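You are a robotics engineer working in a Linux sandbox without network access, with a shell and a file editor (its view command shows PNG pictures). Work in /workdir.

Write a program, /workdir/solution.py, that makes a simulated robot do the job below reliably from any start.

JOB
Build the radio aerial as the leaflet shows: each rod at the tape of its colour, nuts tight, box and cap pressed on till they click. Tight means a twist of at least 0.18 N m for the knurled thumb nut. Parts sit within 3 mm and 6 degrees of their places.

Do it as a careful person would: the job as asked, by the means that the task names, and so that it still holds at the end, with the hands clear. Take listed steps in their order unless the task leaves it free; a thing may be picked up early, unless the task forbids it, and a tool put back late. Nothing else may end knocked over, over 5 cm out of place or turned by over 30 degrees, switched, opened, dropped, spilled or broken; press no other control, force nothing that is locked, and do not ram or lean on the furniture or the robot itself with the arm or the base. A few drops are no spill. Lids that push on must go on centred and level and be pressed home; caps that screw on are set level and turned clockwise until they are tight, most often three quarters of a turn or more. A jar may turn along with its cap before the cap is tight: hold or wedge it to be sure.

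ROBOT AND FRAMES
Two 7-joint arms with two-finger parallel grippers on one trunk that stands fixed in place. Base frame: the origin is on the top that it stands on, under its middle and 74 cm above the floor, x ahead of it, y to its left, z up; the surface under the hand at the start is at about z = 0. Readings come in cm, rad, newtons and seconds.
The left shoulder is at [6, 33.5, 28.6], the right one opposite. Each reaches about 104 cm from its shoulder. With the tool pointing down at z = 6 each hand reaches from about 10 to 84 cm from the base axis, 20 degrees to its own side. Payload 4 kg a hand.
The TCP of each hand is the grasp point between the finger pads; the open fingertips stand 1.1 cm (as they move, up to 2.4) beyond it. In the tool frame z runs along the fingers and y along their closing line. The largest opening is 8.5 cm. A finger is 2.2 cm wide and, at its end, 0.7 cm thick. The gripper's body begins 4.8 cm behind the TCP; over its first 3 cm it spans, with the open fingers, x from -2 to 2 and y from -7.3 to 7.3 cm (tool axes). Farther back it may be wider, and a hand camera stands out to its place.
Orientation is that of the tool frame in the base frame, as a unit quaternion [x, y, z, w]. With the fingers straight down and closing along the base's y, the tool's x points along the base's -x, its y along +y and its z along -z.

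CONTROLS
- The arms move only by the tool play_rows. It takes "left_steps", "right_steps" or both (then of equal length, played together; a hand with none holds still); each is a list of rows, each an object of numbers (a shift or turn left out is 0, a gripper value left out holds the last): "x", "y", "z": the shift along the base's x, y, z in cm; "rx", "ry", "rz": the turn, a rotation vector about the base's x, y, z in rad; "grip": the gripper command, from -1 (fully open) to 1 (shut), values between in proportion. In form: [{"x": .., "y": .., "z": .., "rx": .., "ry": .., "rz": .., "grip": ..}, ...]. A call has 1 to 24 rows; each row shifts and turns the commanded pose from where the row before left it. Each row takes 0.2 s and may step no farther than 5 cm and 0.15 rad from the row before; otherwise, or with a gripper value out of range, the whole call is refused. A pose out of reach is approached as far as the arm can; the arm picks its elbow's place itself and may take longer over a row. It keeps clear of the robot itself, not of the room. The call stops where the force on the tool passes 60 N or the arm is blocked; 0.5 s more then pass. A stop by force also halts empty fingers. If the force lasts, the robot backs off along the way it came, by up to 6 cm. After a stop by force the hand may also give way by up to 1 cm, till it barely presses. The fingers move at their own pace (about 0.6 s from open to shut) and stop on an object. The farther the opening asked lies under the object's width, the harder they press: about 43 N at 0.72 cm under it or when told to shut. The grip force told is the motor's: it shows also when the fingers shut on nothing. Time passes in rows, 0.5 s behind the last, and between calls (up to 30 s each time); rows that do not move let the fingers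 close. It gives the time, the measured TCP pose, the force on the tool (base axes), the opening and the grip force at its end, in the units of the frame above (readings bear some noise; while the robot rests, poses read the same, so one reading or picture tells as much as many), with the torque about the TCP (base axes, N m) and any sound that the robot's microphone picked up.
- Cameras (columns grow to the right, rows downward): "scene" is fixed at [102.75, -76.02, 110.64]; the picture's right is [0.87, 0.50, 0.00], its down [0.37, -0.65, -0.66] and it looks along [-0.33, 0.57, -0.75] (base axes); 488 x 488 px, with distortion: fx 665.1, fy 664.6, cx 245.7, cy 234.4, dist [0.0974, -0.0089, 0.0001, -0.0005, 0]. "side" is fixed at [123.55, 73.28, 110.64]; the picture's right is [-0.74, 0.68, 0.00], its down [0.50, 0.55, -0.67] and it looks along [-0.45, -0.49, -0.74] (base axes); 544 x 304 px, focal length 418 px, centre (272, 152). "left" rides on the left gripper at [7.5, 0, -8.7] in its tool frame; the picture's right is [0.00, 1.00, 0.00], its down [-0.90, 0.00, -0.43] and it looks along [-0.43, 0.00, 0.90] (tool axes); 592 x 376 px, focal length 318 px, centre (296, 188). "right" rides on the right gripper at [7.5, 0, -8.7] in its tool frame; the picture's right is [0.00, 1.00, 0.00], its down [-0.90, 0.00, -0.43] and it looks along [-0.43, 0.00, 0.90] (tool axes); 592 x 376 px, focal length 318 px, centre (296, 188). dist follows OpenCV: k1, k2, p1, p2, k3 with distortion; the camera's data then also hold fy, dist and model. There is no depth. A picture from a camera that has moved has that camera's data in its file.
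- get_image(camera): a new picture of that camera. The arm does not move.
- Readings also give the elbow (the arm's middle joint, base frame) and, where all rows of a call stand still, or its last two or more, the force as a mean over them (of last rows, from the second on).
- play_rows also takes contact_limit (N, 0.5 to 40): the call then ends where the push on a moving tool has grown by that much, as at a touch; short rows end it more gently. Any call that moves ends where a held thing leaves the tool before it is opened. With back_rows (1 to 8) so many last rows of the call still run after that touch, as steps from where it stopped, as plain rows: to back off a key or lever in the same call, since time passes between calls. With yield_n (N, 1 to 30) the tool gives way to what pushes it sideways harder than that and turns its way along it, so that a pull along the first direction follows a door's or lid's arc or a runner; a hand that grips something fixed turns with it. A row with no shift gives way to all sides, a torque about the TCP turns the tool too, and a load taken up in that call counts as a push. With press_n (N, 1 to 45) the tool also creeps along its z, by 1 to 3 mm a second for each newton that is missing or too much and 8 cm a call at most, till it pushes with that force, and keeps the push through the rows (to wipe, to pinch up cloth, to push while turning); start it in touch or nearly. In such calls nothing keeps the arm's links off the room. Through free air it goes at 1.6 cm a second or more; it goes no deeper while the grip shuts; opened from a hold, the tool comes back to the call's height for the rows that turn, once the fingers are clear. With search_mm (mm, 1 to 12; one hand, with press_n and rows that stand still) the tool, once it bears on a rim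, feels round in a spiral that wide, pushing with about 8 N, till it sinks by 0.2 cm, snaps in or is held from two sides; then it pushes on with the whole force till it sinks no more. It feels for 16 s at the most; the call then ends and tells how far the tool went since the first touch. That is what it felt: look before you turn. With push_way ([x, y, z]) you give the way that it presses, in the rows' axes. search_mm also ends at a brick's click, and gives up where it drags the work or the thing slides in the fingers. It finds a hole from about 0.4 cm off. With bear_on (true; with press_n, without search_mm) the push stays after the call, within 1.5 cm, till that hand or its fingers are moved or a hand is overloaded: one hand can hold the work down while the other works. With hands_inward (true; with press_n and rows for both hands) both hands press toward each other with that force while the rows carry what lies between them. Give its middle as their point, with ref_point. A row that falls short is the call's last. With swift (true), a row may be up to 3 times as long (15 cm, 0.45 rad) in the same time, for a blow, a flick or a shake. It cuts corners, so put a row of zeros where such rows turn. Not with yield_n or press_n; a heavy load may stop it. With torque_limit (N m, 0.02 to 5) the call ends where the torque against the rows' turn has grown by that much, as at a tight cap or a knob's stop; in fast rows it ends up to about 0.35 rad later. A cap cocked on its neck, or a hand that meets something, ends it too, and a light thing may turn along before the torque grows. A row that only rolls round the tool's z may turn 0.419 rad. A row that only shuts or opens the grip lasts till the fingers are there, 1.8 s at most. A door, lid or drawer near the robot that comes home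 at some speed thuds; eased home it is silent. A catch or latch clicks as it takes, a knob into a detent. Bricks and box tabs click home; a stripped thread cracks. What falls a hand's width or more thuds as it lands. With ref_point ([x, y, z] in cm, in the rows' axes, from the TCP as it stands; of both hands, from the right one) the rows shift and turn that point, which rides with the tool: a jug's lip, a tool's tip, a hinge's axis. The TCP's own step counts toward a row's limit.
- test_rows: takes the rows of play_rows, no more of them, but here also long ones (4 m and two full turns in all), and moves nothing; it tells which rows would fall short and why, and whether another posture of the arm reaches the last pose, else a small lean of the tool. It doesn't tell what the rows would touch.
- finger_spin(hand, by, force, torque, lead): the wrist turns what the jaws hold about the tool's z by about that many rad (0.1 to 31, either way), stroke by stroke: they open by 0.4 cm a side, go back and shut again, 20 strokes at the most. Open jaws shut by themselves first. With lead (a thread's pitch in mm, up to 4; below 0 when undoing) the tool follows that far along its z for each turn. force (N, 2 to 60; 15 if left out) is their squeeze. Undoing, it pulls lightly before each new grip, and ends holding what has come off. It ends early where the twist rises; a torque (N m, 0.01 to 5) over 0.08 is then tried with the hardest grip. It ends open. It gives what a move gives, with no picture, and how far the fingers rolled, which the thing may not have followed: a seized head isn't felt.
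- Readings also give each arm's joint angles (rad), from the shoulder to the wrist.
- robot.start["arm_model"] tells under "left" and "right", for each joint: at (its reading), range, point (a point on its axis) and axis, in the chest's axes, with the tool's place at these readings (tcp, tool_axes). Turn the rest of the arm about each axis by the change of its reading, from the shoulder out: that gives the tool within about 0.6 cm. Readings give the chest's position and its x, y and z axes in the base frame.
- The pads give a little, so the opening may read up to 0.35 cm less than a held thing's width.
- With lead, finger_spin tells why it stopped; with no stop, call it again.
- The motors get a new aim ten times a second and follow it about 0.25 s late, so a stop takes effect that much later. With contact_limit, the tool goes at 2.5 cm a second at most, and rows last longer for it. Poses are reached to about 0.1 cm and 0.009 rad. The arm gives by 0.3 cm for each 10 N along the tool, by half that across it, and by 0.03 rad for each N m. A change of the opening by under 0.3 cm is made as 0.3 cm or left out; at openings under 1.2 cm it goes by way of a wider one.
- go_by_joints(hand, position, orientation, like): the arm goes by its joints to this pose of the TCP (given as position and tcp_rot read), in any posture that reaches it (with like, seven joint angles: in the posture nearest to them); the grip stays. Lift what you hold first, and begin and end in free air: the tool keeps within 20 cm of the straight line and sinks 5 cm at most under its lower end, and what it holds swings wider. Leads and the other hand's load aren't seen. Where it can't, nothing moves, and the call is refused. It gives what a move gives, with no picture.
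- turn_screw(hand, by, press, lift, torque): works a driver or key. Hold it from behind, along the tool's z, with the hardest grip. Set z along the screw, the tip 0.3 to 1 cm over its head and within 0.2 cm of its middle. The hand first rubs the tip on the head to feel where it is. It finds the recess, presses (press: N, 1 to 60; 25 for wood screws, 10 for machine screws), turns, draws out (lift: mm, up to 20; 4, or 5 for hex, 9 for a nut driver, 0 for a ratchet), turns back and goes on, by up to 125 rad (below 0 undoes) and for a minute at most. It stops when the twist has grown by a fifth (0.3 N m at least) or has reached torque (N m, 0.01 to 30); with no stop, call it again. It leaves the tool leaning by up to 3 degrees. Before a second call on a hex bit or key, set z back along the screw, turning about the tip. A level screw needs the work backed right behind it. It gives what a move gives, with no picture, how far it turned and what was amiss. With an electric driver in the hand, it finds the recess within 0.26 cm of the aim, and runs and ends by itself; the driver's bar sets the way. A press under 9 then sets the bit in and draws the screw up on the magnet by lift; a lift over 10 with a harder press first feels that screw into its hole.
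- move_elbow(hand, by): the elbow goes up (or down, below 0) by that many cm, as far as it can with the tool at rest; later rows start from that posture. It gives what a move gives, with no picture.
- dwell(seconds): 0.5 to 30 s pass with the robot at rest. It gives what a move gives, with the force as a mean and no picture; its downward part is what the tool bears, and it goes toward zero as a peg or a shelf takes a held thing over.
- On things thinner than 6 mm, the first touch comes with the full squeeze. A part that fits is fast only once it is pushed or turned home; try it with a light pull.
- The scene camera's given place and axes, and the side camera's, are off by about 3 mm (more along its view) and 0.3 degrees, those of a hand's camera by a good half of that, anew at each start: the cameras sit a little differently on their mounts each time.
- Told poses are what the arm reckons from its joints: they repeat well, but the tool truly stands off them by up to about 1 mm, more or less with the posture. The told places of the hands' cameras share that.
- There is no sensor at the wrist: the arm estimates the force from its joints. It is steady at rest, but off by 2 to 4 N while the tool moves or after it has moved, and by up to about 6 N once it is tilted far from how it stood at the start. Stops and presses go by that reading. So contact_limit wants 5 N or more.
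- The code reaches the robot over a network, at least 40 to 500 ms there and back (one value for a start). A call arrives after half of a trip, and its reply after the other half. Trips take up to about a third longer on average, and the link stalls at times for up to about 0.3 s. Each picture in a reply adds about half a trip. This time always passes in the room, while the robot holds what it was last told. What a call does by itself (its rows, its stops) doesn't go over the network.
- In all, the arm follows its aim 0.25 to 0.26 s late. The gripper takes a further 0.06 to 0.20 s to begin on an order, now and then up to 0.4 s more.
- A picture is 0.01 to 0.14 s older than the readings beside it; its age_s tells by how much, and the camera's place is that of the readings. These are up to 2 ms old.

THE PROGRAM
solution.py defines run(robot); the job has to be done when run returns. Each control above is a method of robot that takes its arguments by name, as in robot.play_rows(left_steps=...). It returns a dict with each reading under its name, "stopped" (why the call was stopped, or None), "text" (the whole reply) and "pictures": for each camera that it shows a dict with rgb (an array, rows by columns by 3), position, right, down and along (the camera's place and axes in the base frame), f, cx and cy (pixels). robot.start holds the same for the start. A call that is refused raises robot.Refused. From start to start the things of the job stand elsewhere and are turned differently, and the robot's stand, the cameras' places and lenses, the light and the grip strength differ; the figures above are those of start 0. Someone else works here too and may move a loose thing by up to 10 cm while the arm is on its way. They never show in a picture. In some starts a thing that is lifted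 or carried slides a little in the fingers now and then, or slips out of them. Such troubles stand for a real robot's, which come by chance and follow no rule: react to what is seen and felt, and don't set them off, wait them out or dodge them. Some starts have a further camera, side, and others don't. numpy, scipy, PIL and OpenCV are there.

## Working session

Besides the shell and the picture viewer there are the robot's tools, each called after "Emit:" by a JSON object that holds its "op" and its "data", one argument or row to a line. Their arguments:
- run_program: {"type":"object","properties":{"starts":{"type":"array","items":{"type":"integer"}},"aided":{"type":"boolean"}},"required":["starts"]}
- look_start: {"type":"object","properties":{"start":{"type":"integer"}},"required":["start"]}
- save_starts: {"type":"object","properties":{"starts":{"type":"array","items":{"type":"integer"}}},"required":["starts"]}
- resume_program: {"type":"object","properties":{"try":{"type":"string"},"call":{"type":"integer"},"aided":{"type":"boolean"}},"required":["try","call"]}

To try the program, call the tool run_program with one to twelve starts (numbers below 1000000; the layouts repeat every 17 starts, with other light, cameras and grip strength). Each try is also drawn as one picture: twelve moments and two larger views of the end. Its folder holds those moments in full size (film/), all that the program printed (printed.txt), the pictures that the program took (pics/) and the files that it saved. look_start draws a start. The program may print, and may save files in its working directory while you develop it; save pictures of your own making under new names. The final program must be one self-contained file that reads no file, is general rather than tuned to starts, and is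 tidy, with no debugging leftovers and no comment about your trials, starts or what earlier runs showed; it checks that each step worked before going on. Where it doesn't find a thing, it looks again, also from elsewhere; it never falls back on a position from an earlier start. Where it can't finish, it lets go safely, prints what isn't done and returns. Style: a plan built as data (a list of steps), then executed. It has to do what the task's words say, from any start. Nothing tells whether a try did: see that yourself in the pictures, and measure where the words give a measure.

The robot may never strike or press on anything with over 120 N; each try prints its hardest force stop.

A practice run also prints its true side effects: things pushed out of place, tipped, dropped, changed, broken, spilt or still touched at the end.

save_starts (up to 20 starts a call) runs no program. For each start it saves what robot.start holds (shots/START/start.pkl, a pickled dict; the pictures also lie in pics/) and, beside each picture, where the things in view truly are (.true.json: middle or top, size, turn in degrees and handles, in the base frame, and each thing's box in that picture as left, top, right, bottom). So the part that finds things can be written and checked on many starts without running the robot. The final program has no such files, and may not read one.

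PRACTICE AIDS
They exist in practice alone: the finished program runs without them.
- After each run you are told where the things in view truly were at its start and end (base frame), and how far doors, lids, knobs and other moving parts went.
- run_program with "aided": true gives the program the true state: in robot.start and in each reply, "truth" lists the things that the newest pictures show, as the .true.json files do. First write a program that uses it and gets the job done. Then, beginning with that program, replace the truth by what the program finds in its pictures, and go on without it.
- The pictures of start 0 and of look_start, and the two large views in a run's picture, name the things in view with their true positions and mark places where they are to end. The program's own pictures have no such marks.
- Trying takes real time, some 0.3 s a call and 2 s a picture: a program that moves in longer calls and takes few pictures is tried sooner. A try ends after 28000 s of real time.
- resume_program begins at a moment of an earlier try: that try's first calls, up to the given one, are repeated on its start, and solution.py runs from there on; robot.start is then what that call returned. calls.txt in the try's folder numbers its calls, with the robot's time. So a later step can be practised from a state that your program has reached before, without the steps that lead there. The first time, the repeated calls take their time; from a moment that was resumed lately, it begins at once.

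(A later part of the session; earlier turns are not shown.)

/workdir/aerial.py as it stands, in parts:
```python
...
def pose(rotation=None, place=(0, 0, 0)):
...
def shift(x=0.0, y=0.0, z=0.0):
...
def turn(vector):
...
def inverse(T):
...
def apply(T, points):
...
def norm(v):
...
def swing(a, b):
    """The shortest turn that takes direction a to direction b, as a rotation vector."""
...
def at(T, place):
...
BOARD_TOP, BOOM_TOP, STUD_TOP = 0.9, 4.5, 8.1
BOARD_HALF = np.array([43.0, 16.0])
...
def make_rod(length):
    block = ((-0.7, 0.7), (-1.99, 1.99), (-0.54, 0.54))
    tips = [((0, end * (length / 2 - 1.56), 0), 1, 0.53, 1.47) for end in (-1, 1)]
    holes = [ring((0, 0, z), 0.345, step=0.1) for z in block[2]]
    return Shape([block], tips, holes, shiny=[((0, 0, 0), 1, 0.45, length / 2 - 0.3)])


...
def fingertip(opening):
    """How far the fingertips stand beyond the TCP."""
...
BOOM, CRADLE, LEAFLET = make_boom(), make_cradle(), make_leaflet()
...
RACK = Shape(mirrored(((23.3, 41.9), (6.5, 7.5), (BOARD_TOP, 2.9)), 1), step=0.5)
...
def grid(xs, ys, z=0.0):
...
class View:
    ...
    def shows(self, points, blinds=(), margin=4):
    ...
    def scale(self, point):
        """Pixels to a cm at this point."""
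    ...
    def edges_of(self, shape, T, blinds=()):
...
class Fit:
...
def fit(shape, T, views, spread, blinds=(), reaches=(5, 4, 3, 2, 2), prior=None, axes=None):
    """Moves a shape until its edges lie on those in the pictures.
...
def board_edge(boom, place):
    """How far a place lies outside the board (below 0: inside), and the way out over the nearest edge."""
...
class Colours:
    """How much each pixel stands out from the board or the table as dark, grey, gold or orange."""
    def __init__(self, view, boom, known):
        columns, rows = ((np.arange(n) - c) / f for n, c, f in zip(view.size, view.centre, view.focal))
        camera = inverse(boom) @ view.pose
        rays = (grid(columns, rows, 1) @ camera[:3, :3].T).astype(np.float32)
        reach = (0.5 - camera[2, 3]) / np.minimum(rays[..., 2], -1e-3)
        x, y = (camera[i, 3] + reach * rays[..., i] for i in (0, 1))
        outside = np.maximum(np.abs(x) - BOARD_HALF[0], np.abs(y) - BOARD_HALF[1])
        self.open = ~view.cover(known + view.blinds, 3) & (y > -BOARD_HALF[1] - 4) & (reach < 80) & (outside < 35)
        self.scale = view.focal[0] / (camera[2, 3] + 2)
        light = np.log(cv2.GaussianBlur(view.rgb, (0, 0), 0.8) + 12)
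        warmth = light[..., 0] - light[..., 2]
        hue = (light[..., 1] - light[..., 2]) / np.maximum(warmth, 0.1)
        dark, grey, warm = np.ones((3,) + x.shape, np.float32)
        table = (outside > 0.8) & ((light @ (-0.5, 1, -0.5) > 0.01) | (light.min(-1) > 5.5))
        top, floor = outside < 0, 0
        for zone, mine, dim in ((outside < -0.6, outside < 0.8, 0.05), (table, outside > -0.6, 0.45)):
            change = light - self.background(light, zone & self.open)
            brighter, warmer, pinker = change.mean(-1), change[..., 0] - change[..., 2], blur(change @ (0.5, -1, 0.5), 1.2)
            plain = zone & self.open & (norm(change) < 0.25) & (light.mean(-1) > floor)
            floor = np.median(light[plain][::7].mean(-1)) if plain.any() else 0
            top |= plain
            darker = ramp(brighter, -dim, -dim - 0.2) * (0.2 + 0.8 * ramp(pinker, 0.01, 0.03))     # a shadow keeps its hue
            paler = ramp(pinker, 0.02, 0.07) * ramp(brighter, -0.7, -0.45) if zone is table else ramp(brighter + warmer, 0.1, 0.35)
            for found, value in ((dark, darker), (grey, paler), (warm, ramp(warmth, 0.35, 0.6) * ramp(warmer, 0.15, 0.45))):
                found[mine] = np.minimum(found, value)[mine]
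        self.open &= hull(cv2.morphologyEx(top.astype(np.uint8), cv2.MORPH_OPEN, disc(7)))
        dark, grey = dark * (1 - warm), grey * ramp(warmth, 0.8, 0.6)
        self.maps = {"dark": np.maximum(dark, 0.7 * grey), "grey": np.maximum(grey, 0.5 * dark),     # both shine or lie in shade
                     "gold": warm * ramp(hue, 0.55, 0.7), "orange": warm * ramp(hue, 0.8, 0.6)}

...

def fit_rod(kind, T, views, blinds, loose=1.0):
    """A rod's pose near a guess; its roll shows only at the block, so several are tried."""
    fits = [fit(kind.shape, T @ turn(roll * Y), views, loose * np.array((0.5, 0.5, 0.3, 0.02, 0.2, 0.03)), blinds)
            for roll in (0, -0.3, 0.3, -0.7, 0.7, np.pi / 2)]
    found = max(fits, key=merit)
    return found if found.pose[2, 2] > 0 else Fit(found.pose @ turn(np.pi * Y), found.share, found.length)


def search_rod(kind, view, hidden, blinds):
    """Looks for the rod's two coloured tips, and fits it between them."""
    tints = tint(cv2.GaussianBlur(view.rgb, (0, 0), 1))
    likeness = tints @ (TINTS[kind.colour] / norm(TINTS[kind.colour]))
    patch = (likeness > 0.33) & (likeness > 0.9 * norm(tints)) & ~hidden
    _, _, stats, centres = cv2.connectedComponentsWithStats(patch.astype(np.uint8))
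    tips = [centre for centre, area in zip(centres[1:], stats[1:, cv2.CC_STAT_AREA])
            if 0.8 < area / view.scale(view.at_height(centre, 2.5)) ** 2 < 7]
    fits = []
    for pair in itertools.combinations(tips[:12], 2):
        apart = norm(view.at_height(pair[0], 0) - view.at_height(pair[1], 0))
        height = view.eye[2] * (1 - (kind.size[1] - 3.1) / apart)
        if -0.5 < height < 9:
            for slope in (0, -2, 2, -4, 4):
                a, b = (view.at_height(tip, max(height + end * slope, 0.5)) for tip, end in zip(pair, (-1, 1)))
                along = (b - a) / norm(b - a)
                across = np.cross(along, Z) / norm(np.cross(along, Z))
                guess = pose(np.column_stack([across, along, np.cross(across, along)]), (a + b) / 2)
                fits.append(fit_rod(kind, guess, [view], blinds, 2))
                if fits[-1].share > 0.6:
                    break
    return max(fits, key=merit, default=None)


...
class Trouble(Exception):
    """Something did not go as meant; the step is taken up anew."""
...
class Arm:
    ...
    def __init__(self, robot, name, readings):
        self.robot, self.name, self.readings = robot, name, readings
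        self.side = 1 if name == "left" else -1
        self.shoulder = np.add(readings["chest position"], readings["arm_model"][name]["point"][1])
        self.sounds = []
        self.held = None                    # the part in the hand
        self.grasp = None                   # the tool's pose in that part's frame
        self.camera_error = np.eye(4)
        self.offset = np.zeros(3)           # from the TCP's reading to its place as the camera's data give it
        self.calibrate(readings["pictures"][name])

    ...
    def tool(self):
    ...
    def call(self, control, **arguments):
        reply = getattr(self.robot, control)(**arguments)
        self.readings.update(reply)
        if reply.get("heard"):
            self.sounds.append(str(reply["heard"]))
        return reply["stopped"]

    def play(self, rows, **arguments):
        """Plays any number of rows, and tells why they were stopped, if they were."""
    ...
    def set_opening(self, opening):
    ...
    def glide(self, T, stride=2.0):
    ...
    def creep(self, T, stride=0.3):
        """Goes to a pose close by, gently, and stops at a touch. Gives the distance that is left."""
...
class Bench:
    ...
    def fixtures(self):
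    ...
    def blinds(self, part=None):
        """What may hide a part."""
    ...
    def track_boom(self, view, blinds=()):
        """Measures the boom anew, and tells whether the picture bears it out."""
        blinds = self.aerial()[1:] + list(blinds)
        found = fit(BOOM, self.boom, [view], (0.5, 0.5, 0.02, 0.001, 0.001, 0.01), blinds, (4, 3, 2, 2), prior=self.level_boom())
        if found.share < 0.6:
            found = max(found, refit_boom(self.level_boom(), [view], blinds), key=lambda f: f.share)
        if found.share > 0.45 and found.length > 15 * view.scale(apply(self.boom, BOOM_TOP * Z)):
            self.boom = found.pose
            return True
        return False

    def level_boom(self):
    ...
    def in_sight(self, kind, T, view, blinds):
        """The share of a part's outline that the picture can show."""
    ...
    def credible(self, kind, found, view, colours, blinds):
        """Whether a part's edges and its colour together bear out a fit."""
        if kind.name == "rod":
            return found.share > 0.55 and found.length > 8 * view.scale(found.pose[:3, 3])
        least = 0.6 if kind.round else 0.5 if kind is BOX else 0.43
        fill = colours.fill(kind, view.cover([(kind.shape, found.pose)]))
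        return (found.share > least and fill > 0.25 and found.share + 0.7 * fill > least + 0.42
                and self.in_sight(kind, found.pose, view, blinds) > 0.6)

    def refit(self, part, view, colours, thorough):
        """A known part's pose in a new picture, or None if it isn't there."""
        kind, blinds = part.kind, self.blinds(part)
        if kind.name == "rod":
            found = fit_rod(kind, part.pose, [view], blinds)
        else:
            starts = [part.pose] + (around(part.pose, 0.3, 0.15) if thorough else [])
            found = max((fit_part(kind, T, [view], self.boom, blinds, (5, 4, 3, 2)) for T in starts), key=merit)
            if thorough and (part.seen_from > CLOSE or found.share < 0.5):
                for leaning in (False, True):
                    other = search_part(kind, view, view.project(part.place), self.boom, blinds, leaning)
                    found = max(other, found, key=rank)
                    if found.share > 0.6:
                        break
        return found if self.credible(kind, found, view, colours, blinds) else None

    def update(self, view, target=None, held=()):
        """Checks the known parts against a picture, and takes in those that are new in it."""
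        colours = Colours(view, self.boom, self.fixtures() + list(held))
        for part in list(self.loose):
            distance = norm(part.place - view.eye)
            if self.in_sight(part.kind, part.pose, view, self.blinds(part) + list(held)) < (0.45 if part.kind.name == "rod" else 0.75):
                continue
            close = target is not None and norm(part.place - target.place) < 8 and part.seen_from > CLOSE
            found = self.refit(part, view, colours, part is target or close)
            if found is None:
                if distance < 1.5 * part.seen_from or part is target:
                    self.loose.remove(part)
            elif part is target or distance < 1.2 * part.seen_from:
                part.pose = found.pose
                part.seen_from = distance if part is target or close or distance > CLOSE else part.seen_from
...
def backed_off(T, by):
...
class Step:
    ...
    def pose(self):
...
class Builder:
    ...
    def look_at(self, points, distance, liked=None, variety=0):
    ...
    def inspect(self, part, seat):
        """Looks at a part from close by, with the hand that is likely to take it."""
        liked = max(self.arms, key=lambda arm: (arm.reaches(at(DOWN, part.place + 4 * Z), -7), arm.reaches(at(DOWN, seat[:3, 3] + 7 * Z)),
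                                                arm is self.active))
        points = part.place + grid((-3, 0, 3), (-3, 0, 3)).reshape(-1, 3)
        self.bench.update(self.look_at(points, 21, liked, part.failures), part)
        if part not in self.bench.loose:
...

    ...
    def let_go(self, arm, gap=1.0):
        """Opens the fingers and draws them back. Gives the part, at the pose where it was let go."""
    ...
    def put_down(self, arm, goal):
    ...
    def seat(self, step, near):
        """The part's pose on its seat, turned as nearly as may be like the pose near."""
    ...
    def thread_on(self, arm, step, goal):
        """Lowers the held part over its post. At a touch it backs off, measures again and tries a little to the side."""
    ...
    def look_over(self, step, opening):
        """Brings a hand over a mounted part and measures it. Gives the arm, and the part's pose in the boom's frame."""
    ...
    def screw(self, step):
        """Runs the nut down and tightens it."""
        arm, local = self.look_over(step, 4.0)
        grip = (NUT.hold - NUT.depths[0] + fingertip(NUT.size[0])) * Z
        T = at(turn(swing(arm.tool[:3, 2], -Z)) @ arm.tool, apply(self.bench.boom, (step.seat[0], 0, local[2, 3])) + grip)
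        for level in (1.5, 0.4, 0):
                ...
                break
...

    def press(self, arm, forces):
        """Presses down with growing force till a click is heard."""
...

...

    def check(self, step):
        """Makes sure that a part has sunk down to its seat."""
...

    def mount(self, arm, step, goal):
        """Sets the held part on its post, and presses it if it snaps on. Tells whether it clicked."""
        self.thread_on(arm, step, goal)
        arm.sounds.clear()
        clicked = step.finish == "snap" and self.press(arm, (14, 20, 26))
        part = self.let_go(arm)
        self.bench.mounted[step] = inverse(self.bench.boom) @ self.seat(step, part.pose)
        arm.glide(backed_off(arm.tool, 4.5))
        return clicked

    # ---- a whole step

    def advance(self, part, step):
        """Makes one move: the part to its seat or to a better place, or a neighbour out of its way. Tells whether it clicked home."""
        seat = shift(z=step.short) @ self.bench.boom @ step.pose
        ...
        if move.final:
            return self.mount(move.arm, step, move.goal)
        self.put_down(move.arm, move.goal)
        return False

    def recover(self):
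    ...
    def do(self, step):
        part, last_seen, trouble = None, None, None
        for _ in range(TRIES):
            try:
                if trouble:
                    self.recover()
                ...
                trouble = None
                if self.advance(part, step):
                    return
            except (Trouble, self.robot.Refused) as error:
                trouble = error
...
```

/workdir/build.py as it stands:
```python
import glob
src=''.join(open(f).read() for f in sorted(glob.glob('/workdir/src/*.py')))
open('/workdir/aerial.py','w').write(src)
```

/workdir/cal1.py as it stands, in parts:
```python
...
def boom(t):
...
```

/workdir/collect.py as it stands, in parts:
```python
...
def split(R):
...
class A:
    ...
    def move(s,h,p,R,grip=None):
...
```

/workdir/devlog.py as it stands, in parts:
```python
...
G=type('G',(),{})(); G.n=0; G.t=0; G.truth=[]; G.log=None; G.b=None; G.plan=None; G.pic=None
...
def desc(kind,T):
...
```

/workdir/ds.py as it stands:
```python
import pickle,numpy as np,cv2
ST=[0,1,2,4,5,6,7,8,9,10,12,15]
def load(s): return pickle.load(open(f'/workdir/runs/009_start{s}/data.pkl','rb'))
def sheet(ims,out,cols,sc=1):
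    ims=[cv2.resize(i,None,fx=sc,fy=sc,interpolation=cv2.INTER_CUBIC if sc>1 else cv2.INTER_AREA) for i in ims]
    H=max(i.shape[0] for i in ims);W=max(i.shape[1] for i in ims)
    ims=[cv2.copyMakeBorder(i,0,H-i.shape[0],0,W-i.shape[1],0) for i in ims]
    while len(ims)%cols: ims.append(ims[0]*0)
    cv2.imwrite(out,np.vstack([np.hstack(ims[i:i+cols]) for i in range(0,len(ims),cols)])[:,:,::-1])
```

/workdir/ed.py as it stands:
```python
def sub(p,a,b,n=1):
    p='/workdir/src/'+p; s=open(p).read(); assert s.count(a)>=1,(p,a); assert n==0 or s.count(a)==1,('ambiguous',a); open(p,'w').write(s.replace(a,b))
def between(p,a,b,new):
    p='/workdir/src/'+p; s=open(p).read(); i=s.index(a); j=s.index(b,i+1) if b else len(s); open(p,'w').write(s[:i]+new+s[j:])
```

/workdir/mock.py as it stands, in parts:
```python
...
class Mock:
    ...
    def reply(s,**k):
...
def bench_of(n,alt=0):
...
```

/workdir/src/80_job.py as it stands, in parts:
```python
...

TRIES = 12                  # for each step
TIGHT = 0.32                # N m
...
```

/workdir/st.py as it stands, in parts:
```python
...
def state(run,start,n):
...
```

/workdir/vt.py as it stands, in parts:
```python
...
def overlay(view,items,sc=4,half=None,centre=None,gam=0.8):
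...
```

```bash
cd /workdir && cat > falses.py <<'EOF'
import re,sys,glob
import numpy as np
for f in sorted(glob.glob('runs/%s_start*/log.txt'%sys.argv[1])):
    for l in open(f):
        if '+ new' in l:
            m=re.search(r'new (\w+) \[(.*?)\].*?err \[(.*?)\]',l)
            if not m: print(f[5:-8],l[:100].rstrip(),'NO TRUTH'); continue
            e=np.array(m[3].split(),float)
            if np.linalg.norm(e)>1.3: print(f[5:-8],l.split()[0],m[1],m[2],'err %.0f'%np.linalg.norm(e))
EOF
python3 falses.py 013; cat vt.py | head -40; grep -n "def sheet" -A14 ds.py
python3 - <<'EOF'
import sys; sys.path.insert(0,'/workdir')
from mock import *
out=[]
for n in range(17):
    b=bench_of(n)
    P=np.array([p.place for p in b.loose if p.kind.name!='rod']); Lc=apply(inverse(b.boom),P)
    print(n,'boom',b.boom[:2,3],round(np.degrees(np.arctan2(b.boom[1,0],b.boom[0,0]))),'base x',P[:,0].min(),P[:,0].max(),'y',P[:,1].min(),P[:,1].max(),'| local x %.0f %.0f y %.0f %.0f'%(Lc[:,0].min(),Lc[:,0].max(),Lc[:,1].min(),Lc[:,1].max()),'out %.0f'%max(board_edge(b.boom,p)[0] for p in P))
EOF
```

```text
013_start0 21 saddle 57.86 48.15  2.53 err 44
013_start1 21 cap  33.51 -27.81   1.81 err 11
013_start10 21 saddle 59.43 22.49  2.44 err 14
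013_start10 21 saddle 59.7  -0.64  2.25 err 9
013_start3 21 saddle 14.44 49.99  1.29 err 66
013_start3 21 saddle 15.55 40.97  1.79 err 59
013_start3 21 saddle 12.73 40.65  1.08 err 61
013_start3 141 cap 15.43 46.41  1.24 err 90
013_start3 141 cap 15.14 39.89  1.22 err 84
013_start3 141 saddle 11.27 40.07  1.51 err 49
013_start3 147 saddle 21.09 47.03  1.64 err 48
013_start3 158 saddle 14.31 40.79  1.08 err 47
from aerial import *
from ds import *
np.set_printoptions(precision=3,suppress=True,linewidth=170)
def overlay(view,items,sc=4,half=None,centre=None,gam=0.8):
    allp=[view.trace(view.edges_of(s,T,b),T)[0] for s,T,b in items]
    P=np.vstack(allp[:1])
    if centre is None: centre=(P.min(0)+P.max(0))/2
    if half is None: half=(P.max(0)-P.min(0)).max()/2+8
    half=np.broadcast_to(half,2)
    o=np.round(centre-half).astype(int); n=(2*half).astype(int)
    M=np.array([[1/sc,0,o[0]+0.5/sc-0.5],[0,1/sc,o[1]+0.5/sc-0.5]])
    im=cv2.warpAffine(view.rgb,M,(int(n[0]*sc),int(n[1]*sc)),flags=cv2.INTER_CUBIC|cv2.WARP_INVERSE_MAP)
    im=(255*(np.clip(im,0,255)/255)**gam).astype(np.uint8)
    for k,P in enumerate(allp):
        for p in P:
            q=((p-o+0.5)*sc-0.5)
            cv2.circle(im,(int(round(q[0])),int(round(q[1]))),1,[(255,0,255),(0,255,255),(255,255,0),(0,255,0)][k%4],-1)
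    return im
def boomT(truth):
    b=[t for t in truth if 'boom' in t['name']][0]
    return shift(*b['centre'][:2])@turn(Z*np.radians(b['yaw']))
def toolT(pic): return View(pic).pose@inverse(MOUNT)
import truth as truthmod
CAL=pickle.load(open('/workdir/padcal.pkl','rb'))
def hview(s,l):
    T=toolT(l['pic']); return View(l['pic'],T@inverse(CAL[s,l['hand']])@inverse(T),[(make_hand(l['width'],False),T)])
def leafT(s):
    th=truthmod.things(s); th=list(th.values()) if isinstance(th,dict) else th
    lf=[t for t in th if 'leaflet' in t['name']]
    if not lf:
        lf=[t for l in load(s)['log'] for t in l['truth'] if 'leaflet' in t['name']]
    t=lf[0]; return shift(*t['centre'][:2])@turn(Z*np.radians(t['yaw']))@shift(0,-9.65,0)
def known(s,B):
    L=leafT(s)
    return [(BOOM,B),(CRADLE,B),(RACK,B),(LEAFLET,L@LEAFLET_LEAN),(LEAFLET_STAND,L)]+[(RODS[c].shape,B@shift(u,0,2.6)) for c,u in(('yellow',25.4),('blue',30.2),('red',35),('green',39.8))]
4:def sheet(ims,out,cols,sc=1):
5-    ims=[cv2.resize(i,None,fx=sc,fy=sc,interpolation=cv2.INTER_CUBIC if sc>1 else cv2.INTER_AREA) for i in ims]
6-    H=max(i.shape[0] for i in ims);W=max(i.shape[1] for i in ims)
7-    ims=[cv2.copyMakeBorder(i,0,H-i.shape[0],0,W-i.shape[1],0) for i in ims]
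8-    while len(ims)%cols: ims.append(ims[0]*0)
9-    cv2.imwrite(out,np.vstack([np.hstack(ims[i:i+cols]) for i in range(0,len(ims),cols)])[:,:,::-1])
0 boom [58.  8.] 90 base x 30.8 73.6 y -35.3 5.9 | local x -43 -2 y -16 27 out 11
1 boom [53.7 -7.1] 45 base x 18.7 44.8 y -43.6 -11.5 | local x -41 -12 y -13 17 out 1
2 boom [58. 18.] 90 base x 36.4 73.6 y -21.6 3.3 | local x -40 -15 y -16 22 out 6
3 boom [48.  3.] 90 base x 33.8 63.8 y -36.5 0.7 | local x -40 -2 y -16 14 out -0
4 boom [58.  8.] 90 base x 34.3 75.1 y -34.7 -16.6 | local x -43 -25 y -17 24 out 8
5 boom [48.  3.] 90 base x 30.0 62.7 y -39.4 0.6 | local x -42 -2 y -15 18 out 2
6 boom [48.  8.] 90 base x 30.9 58.1 y -32.3 9.5 | local x -40 2 y -10 17 out 1
7 boom [53.7 -7.1] 45 base x 9.1 54.9 y -41.6 -7.5 | local x -39 -10 y -14 31 out 15
8 boom [58. 18.] 90 base x 44.7 73.5 y -24.3 4.6 | local x -42 -13 y -16 13 out -0
9 boom [58. 18.] 90 base x 47.4 74.7 y -21.6 15.7 | local x -40 -2 y -17 11 out 1
10 boom [58.  8.] 90 base x 44.6 76.3 y -34.5 11.3 | local x -42 3 y -18 13 out 2
11 boom [58.  8.] 90 base x 35.4 73.4 y -32.5 -8.6 | local x -40 -17 y -15 23 out 7
12 boom [53. 13.] 90 base x 22.0 68.8 y -32.6 0.0 | local x -46 -13 y -16 31 out 15
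13 boom [58.  8.] 90 base x 26.3 73.8 y -31.5 3.3 | local x -40 -5 y -16 32 out 16
14 boom [58. 18.] 90 base x 43.2 73.3 y -24.6 -1.7 | local x -43 -20 y -15 15 out -0
15 boom [58.  8.] 90 base x 31.8 75.1 y -33.4 2.9 | local x -41 -5 y -17 26 out 10
16 boom [58.  8.] 90 base x 28.5 72.5 y -32.9 2.8 | local x -41 -5 y -14 30 out 14
```

```bash
cd /workdir && ./L 13 3 0 24 | cut -c1-120 | head -40; cat > v1.py <<'EOF'
from st import *
ims=[]
for run,s,ns in((13,3,(9,12,15,18,21,141,147)),(13,10,(9,12,15,18,21))):
    seen=set()
    fs=sorted(glob.glob(f'runs/{run:03d}_start{s}/st/*_look.pkl'))
    print([int(os.path.basename(f)[:4]) for f in fs[:12]])
EOF
python3 v1.py
```

```text
   0    0.0 calibration [array([-0.24,  0.02,  0.27]), array([ 0.02, -0.06, -0.04])]
   6   24.9  > view_of
   9   28.6  > view_of
  12   33.8  > view_of
  15   37.5  > view_of
  18   40.5  > view_of
  21   44.7   + new red [48.07 37.93  2.54] yaw 90 tilt 10  (err [ 0.07 -0.07 -0.06] true yaw 90.0 tilt 15)
  21   44.7   + new yellow [48.06 28.37  2.66] yaw 90 tilt 10  (err [ 0.06 -0.03  0.06] true yaw 90.0 tilt 15)
  21   44.7   + new green [48.05 42.71  2.53] yaw 90 tilt 8  (err [ 0.05 -0.09 -0.07] true yaw 90.0 tilt 15)
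  21   44.7   + new blue [48.06 33.12  2.52] yaw 90 tilt 9  (err [ 0.06 -0.08 -0.08] true yaw 90.0 tilt 15)
  21   44.7   + new saddle [14.44 49.99  1.29] yaw 86 tilt 90  (err [-44.36  49.29  -0.71] true yaw -106.0 tilt 0)
  21   44.7   + new saddle [15.55 40.97  1.79] yaw -81 tilt 90  (err [-43.25  40.27  -0.21] true yaw -106.0 tilt 0)
  21   44.7   + new saddle [12.73 40.65  1.08] yaw 93 tilt 0  (err [-46.07  39.95  -0.92] true yaw -106.0 tilt 0)
  21   44.7   + new nut [ 44.49 -30.55   1.6 ] yaw 0 tilt 0  (err [-0.01 -0.05 -0.  ] true yaw 90.0 tilt 0)
  21   44.7   + new nut [ 37.49 -30.53   1.6 ] yaw -0 tilt 0  (err [-0.01 -0.03 -0.  ] true yaw 90.0 tilt 0)
  21   44.7   + new nut [ 54.51 -19.49   1.6 ] yaw -0 tilt 0  (err [ 0.01 -0.09 -0.  ] true yaw -87.0 tilt 0)
  21   44.7   + new saddle [ 33.78 -25.18   1.98] yaw 6 tilt 0  (err [-0.02 -0.08 -0.02] true yaw -174.0 tilt 0)
  21   44.7   + new saddle [58.78  0.62  1.98] yaw 75 tilt 0  (err [-0.02 -0.08 -0.02] true yaw -106.0 tilt 0)
  21   44.7   + new saddle [ 59.5  -17.79   1.98] yaw 12 tilt 0  (err [-0.   -0.09 -0.02] true yaw -168.0 tilt 0)
  21   44.7   + new box [ 43.02 -36.56   3.39] yaw 90 tilt 0  (err [ 0.02 -0.06 -0.01] true yaw 90.0 tilt 0)
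  21   44.7   + new cap [ 50.34 -36.47   1.81] yaw 0 tilt 0  (err [ 0.04 -0.07 -0.09] true yaw -29.0 tilt 0)
  21   44.7   + new nut [ 57.17 -30.98   1.6 ] yaw -0 tilt 0  (err [ 0.07 -0.08 -0.  ] true yaw -143.0 tilt 0)
  21   44.7   + new saddle [ 63.82 -36.56   1.98] yaw -9 tilt 0  (err [ 0.02 -0.06 -0.02] true yaw 171.0 tilt 0)
  21   44.7 bench ('red', 'yellow', 'green', 'blue') boom [48.02  2.92  0.01] yaw 89.99 true [48.0, 3.0, 5.3] 90.0 0 lea
  21   44.7 ==== STEP saddle at the red tape cpu 22
[5, 6, 9, 12, 15, 18, 21, 25, 29, 35, 43, 47]
[5, 6, 9, 12, 15, 18, 21, 24, 28, 32, 36, 42]
```

```bash
cd /workdir && cat > v1.py <<'EOF'
from st import *
ims=[]
def show(run,s,n,nb):
    b,arm,view=state(run,s,n); bb,_,_=state(run,s,nb)
    items=[(p.kind.shape,p.pose,[]) for p in bb.bench.loose if len(view.edges_of(p.kind.shape,p.pose))]
    im=overlay(view,items,sc=1,half=view.size/2,centre=view.size/2)
    col=Colours(view,bb.bench.boom,bb.bench.fixtures())
    im[~col.open]=(im[~col.open]*0.6+np.array([60,0,0])).astype(np.uint8)
    ims.append(im)
show(13,3,9,25); show(13,3,141,147);show(13,10,12,24); show(13,10,21,24)
sheet(ims,'/tmp/a.png',2)
EOF
python3 v1.py
```

```text
(no output)
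```

View /tmp/a.png

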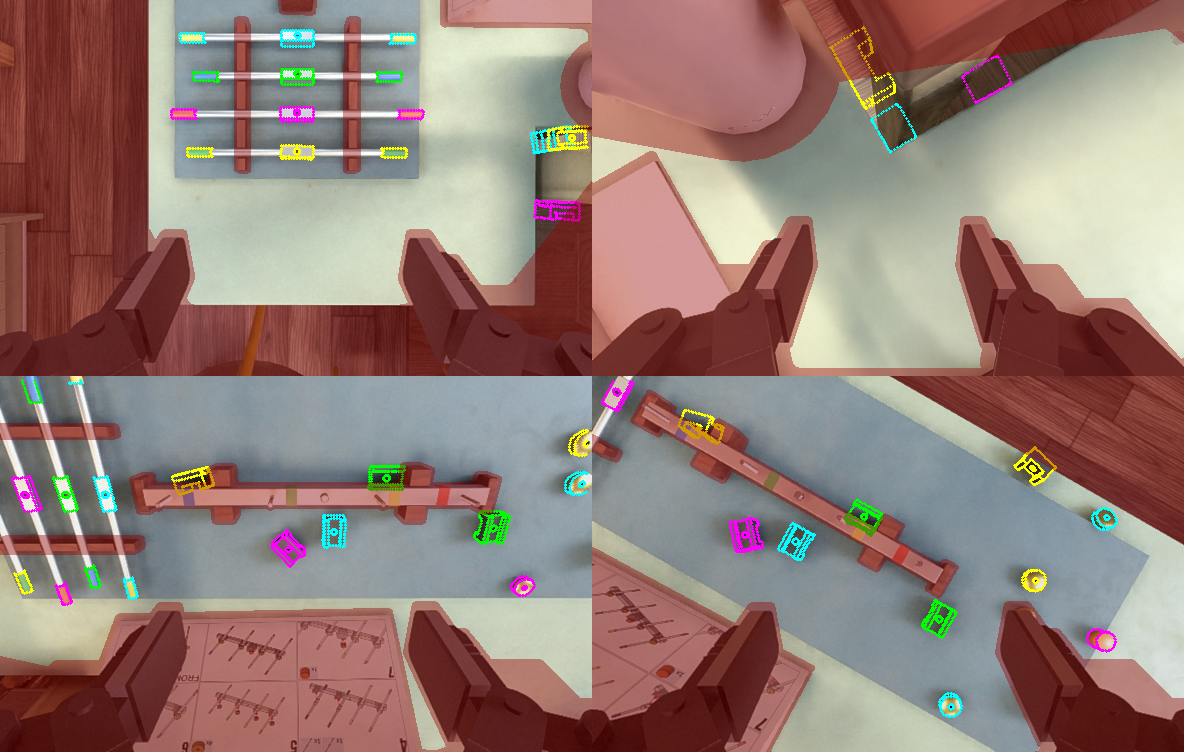

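```bash
cd /workdir && cat > e1.py <<'EOF'
from ed import *
# zone
sub('45_parts.py',"(y > -BOARD_HALF[1] - 4) & (reach < 80) & (outside < 35)","(y > -BOARD_HALF[1] - 4) & (reach < 80) & (outside < np.where(x > 12, 8, 28))")
# rods
sub('20_things.py',"block = ((-0.7, 0.7), (-1.99, 1.99), (-0.54, 0.54))","block = ((-0.68, 0.68), (-1.97, 1.97), (-0.54, 0.54))")
between('45_parts.py','def fit_rod(','def search_rod','''def level_along(direction, place):
    """A rod's pose without any roll."""
    along = direction / norm(direction)
    across = np.cross(along, Z) / norm(np.cross(along, Z))
    return pose(np.column_stack([across, along, np.cross(across, along)]), place)


def tips(kind, T):
    return apply(T, [(0, end * kind.size[1] / 2, 0) for end in (-1, 1)])


def fit_rod(kind, T, view, blinds, loose=1.0):
    """A rod's pose near a guess. Its height shows only with both tips in view, and its roll only at the block."""
    whole = view.shows(tips(kind, T)).all()
    spread = loose * np.array((0.5, 0.5, 0.3 if whole else 0.003, 0.02 if whole else 0.0005, 0.2, 0.03))
    fits = [fit(kind.shape, T @ turn(roll * Y), [view], spread, blinds, axes=level_along(T[:3, 1], T[:3, 3]))
            for roll in (0, -0.3, 0.3, -0.7, 0.7, np.pi / 2)]
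    found = max(fits, key=merit)
    return found if found.pose[2, 2] > 0 else Fit(found.pose @ turn(np.pi * Y), found.share, found.length)


''')
sub('45_parts.py','''                along = (b - a) / norm(b - a)
                across = np.cross(along, Z) / norm(np.cross(along, Z))
                guess = pose(np.column_stack([across, along, np.cross(across, along)]), (a + b) / 2)
                fits.append(fit_rod(kind, guess, [view], blinds, 2))''','''                fits.append(fit_rod(kind, level_along(b - a, (a + b) / 2), view, blinds, 2))''')
sub('45_parts.py','''    tips = [centre for centre, area''','''    patches = [centre for centre, area''')
sub('45_parts.py','''            if 0.8 < area / view.scale''','''               if 0.8 < area / view.scale''')
sub('45_parts.py','itertools.combinations(tips[:12], 2)','itertools.combinations(patches[:12], 2)')
sub('60_bench.py',"fit_rod(kind, part.pose, [view], blinds)","fit_rod(kind, part.pose, view, blinds)")
sub('60_bench.py','''            if self.in_sight(part.kind, part.pose, view, self.blinds(part) + list(held)) < (0.45 if part.kind.name == "rod" else 0.75):
                continue''','''            shown = self.in_sight(part.kind, part.pose, view, self.blinds(part) + list(held))
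            if part is not target and shown < (0.9 if part.kind.name == "rod" else 0.75):
                continue''')
sub('60_bench.py','''                and self.in_sight(kind, found.pose, view, blinds) > 0.6)
''','''                and self.in_sight(kind, found.pose, view, blinds) > 0.6 and not self.clashes(kind, found.pose))

    def clashes(self, kind, T):
        """Whether a part that lay so would be partly inside the boom, its cradle or the rack."""
        points = apply(inverse(self.boom) @ T, kind.shape.points)
        points = points[points[:, 2] < BOOM_TOP]
        return any(shape.distance(points).min(initial=0) < -0.35 for shape in (BOOM, CRADLE, RACK))
''')
sub('60_bench.py','''        if found.share > 0.45 and found.length > 15 * view.scale(apply(self.boom, BOOM_TOP * Z)):
            self.boom = found.pose
            return True
        return False
''','''        shown = found.length / view.scale(apply(self.boom, BOOM_TOP * Z))
        if found.share > 0.45 and shown > 6:
            self.boom = found.pose
        return found.share > 0.45 or shown < 15
''')
sub('60_bench.py','"""Measures the boom anew, and tells whether the picture bears it out."""','"""Measures the boom anew where enough of it shows. Gives False if the picture speaks against it."""')
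sub('80_job.py','''        points = part.place + grid((-3, 0, 3), (-3, 0, 3)).reshape(-1, 3)
        self.bench.update(self.look_at(points, 21, liked, part.failures), part)''','''        points, distance = part.place + grid((-3, 0, 3), (-3, 0, 3)).reshape(-1, 3), 21
        if part.kind.name == "rod":
            points, distance = np.vstack([points[::2]] + 3 * [tips(part.kind, part.pose)]), 24
        self.bench.update(self.look_at(points, distance, liked, part.failures), part)''')
# pressing
between('80_job.py','    def press(self','    def check(self','''    def press(self, arm, forces, further=0):
        """Presses down with growing force, and at last so many small steps further, till a click is heard."""
        down = [0, 0, -1]
        for force in forces:
            if not arm.clicked:
                arm.play([{}] * 6, press_n=force, push_way=down)
        if further and not arm.clicked:
            arm.play([{"z": -0.1}] * further)
        arm.play([{}] * 7, press_n=5, push_way=down)

    def snap(self, step):
        """Presses a part home with the shut fingertips."""
        arm, local = self.look_over(step, 4.0)
        top = apply(self.bench.boom, (step.seat[0], 0, step.kind.shape.bounds[1][2] + step.seat[1]))
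        T = at(turn(swing(arm.tool[:3, 2], -Z)) @ arm.tool, top + fingertip(0) * Z)
        arm.set_opening(0)
        arm.glide(shift(z=2) @ T)
        arm.creep(T, 0.2)
        self.press(arm, (25, 35, 45), further=5)
        arm.glide(shift(z=3.5) @ arm.tool)
        if not arm.clicked:
            raise Trouble(f"the {step.kind.name} does not click")

''')
between('80_job.py','    def mount(self','    # ---- a whole step','''    def mount(self, arm, step, goal):
        """Sets the held part on its post, and presses it if it snaps on."""
        self.thread_on(arm, step, goal)
        if step.finish == "snap":
            self.press(arm, (14, 20, 26))
        part = self.let_go(arm)
        self.bench.mounted[step] = inverse(self.bench.boom) @ self.seat(step, part.pose)
        arm.glide(backed_off(arm.tool, 4.5))

''')
sub('80_job.py','''        arm, local = self.look_over(step, 4.0)
        top = apply''','''        if self.active.clicked:
            return
        arm, _ = self.look_over(step, 4.0)
        top = apply''')
sub('80_job.py',' or a neighbour out of its way. Tells whether it clicked home."""',' or a neighbour out of its way."""')
sub('80_job.py','''            return self.mount(move.arm, step, move.goal)
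        self.put_down(move.arm, move.goal)
        return False
''','''            self.mount(move.arm, step, move.goal)
        else:
            self.put_down(move.arm, move.goal)
''')
sub('80_job.py','''                if self.advance(part, step):
                    return
''','''                self.advance(part, step)
''')
sub('80_job.py','''        part, last_seen, trouble = None, None, None
''','''        part, last_seen, trouble = None, None, None
        for arm in self.arms:
            arm.clicked = False
''')
sub('50_arm.py','''        self.sounds = []
''','''        self.clicked = False                # whether a click was heard while it pressed
''')
sub('50_arm.py','''        if reply.get("heard"):
            self.sounds.append(str(reply["heard"]))
''','''        self.clicked |= any(sound in str(reply.get("heard")) for sound in ("snap", "click"))
''')
EOF
python3 e1.py && python3 build.py && python3 - <<'EOF'
import sys; sys.path.insert(0,'/workdir')
import aerial
EOF
grep -h "HEARD" runs/0{10,11,13}*/log.txt | sed 's/.*HEARD//' | sort | uniq -c
```

```text
      8  snap
```

```bash
cd /workdir && sed -i 's/^TRIES = 12 /TRIES = 16 /' src/80_job.py && python3 build.py && cat > v2.py <<'EOF'
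from st import *
for s in (0,1,3,10):
    b,arm,view=state(13,s,9); bb,_,_=state(13,s,25)
    bench=bb.bench; bench.loose=[]
    for n in (9,12,15,18,21):
        _,_,view=state(13,s,n); tr=list(G.truth); before=list(bench.loose)
        bench.update(view)
        for p in bench.loose:
            if p not in before:
                d=desc(p.kind,p.pose)
                t=min(G.truth,key=lambda t:norm(t['centre']-p.place))
                if p.kind.name=='rod' or norm(t['centre']-p.place)>0.5: print(s,n,d)
    print(s,len(bench.loose))
EOF
python3 v2.py
```

```text
0 9 red [58.073 42.947  2.596] yaw 90 tilt 15  (err [ 0.073 -0.053 -0.004] true yaw 90.0 tilt 15)
0 9 yellow [58.055 33.344  2.755] yaw 90 tilt 9  (err [ 0.055 -0.056  0.155] true yaw 90.0 tilt 15)
0 9 blue [58.055 38.071  2.597] yaw 90 tilt 8  (err [ 0.055 -0.129 -0.003] true yaw 90.0 tilt 15)
0 14
1 9 red [78.435 17.469  2.673] yaw 45 tilt 5  (err [-0.065 -0.231  0.073] true yaw 45.0 tilt 15)
1 9 yellow [71.688 10.782  2.82 ] yaw 45 tilt 11  (err [-0.012 -0.118  0.22 ] true yaw 45.0 tilt 15)
1 9 green [81.861 20.902  2.649] yaw 45 tilt 13  (err [-0.039 -0.198  0.049] true yaw 45.0 tilt 15)
1 9 blue [74.998 14.059  2.55 ] yaw 45 tilt 1  (err [-0.102 -0.241 -0.05 ] true yaw 45.0 tilt 15)
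1 14
3 9 red [48.058 37.94   2.571] yaw 90 tilt 9  (err [ 0.058 -0.06  -0.029] true yaw 90.0 tilt 15)
3 9 yellow [48.05  28.375  2.677] yaw 90 tilt 8  (err [ 0.05  -0.025  0.077] true yaw 90.0 tilt 15)
3 9 green [48.044 42.614  2.588] yaw 90 tilt 4  (err [ 0.044 -0.186 -0.012] true yaw 90.0 tilt 15)
3 9 blue [48.051 33.125  2.537] yaw 90 tilt 8  (err [ 0.051 -0.075 -0.063] true yaw 90.0 tilt 15)
3 14
10 9 red [57.882 43.006  2.605] yaw -90 tilt 17  (err [-0.118  0.006  0.005] true yaw 90.0 tilt 15)
10 9 yellow [57.891 33.406  2.75 ] yaw 90 tilt 11  (err [-0.109  0.006  0.15 ] true yaw 90.0 tilt 15)
10 9 green [57.898 47.785  2.674] yaw 90 tilt 15  (err [-0.102 -0.015  0.074] true yaw 90.0 tilt 15)
10 9 blue [57.884 38.126  2.611] yaw -89 tilt 9  (err [-0.116 -0.074  0.011] true yaw 90.0 tilt 15)
10 14
```

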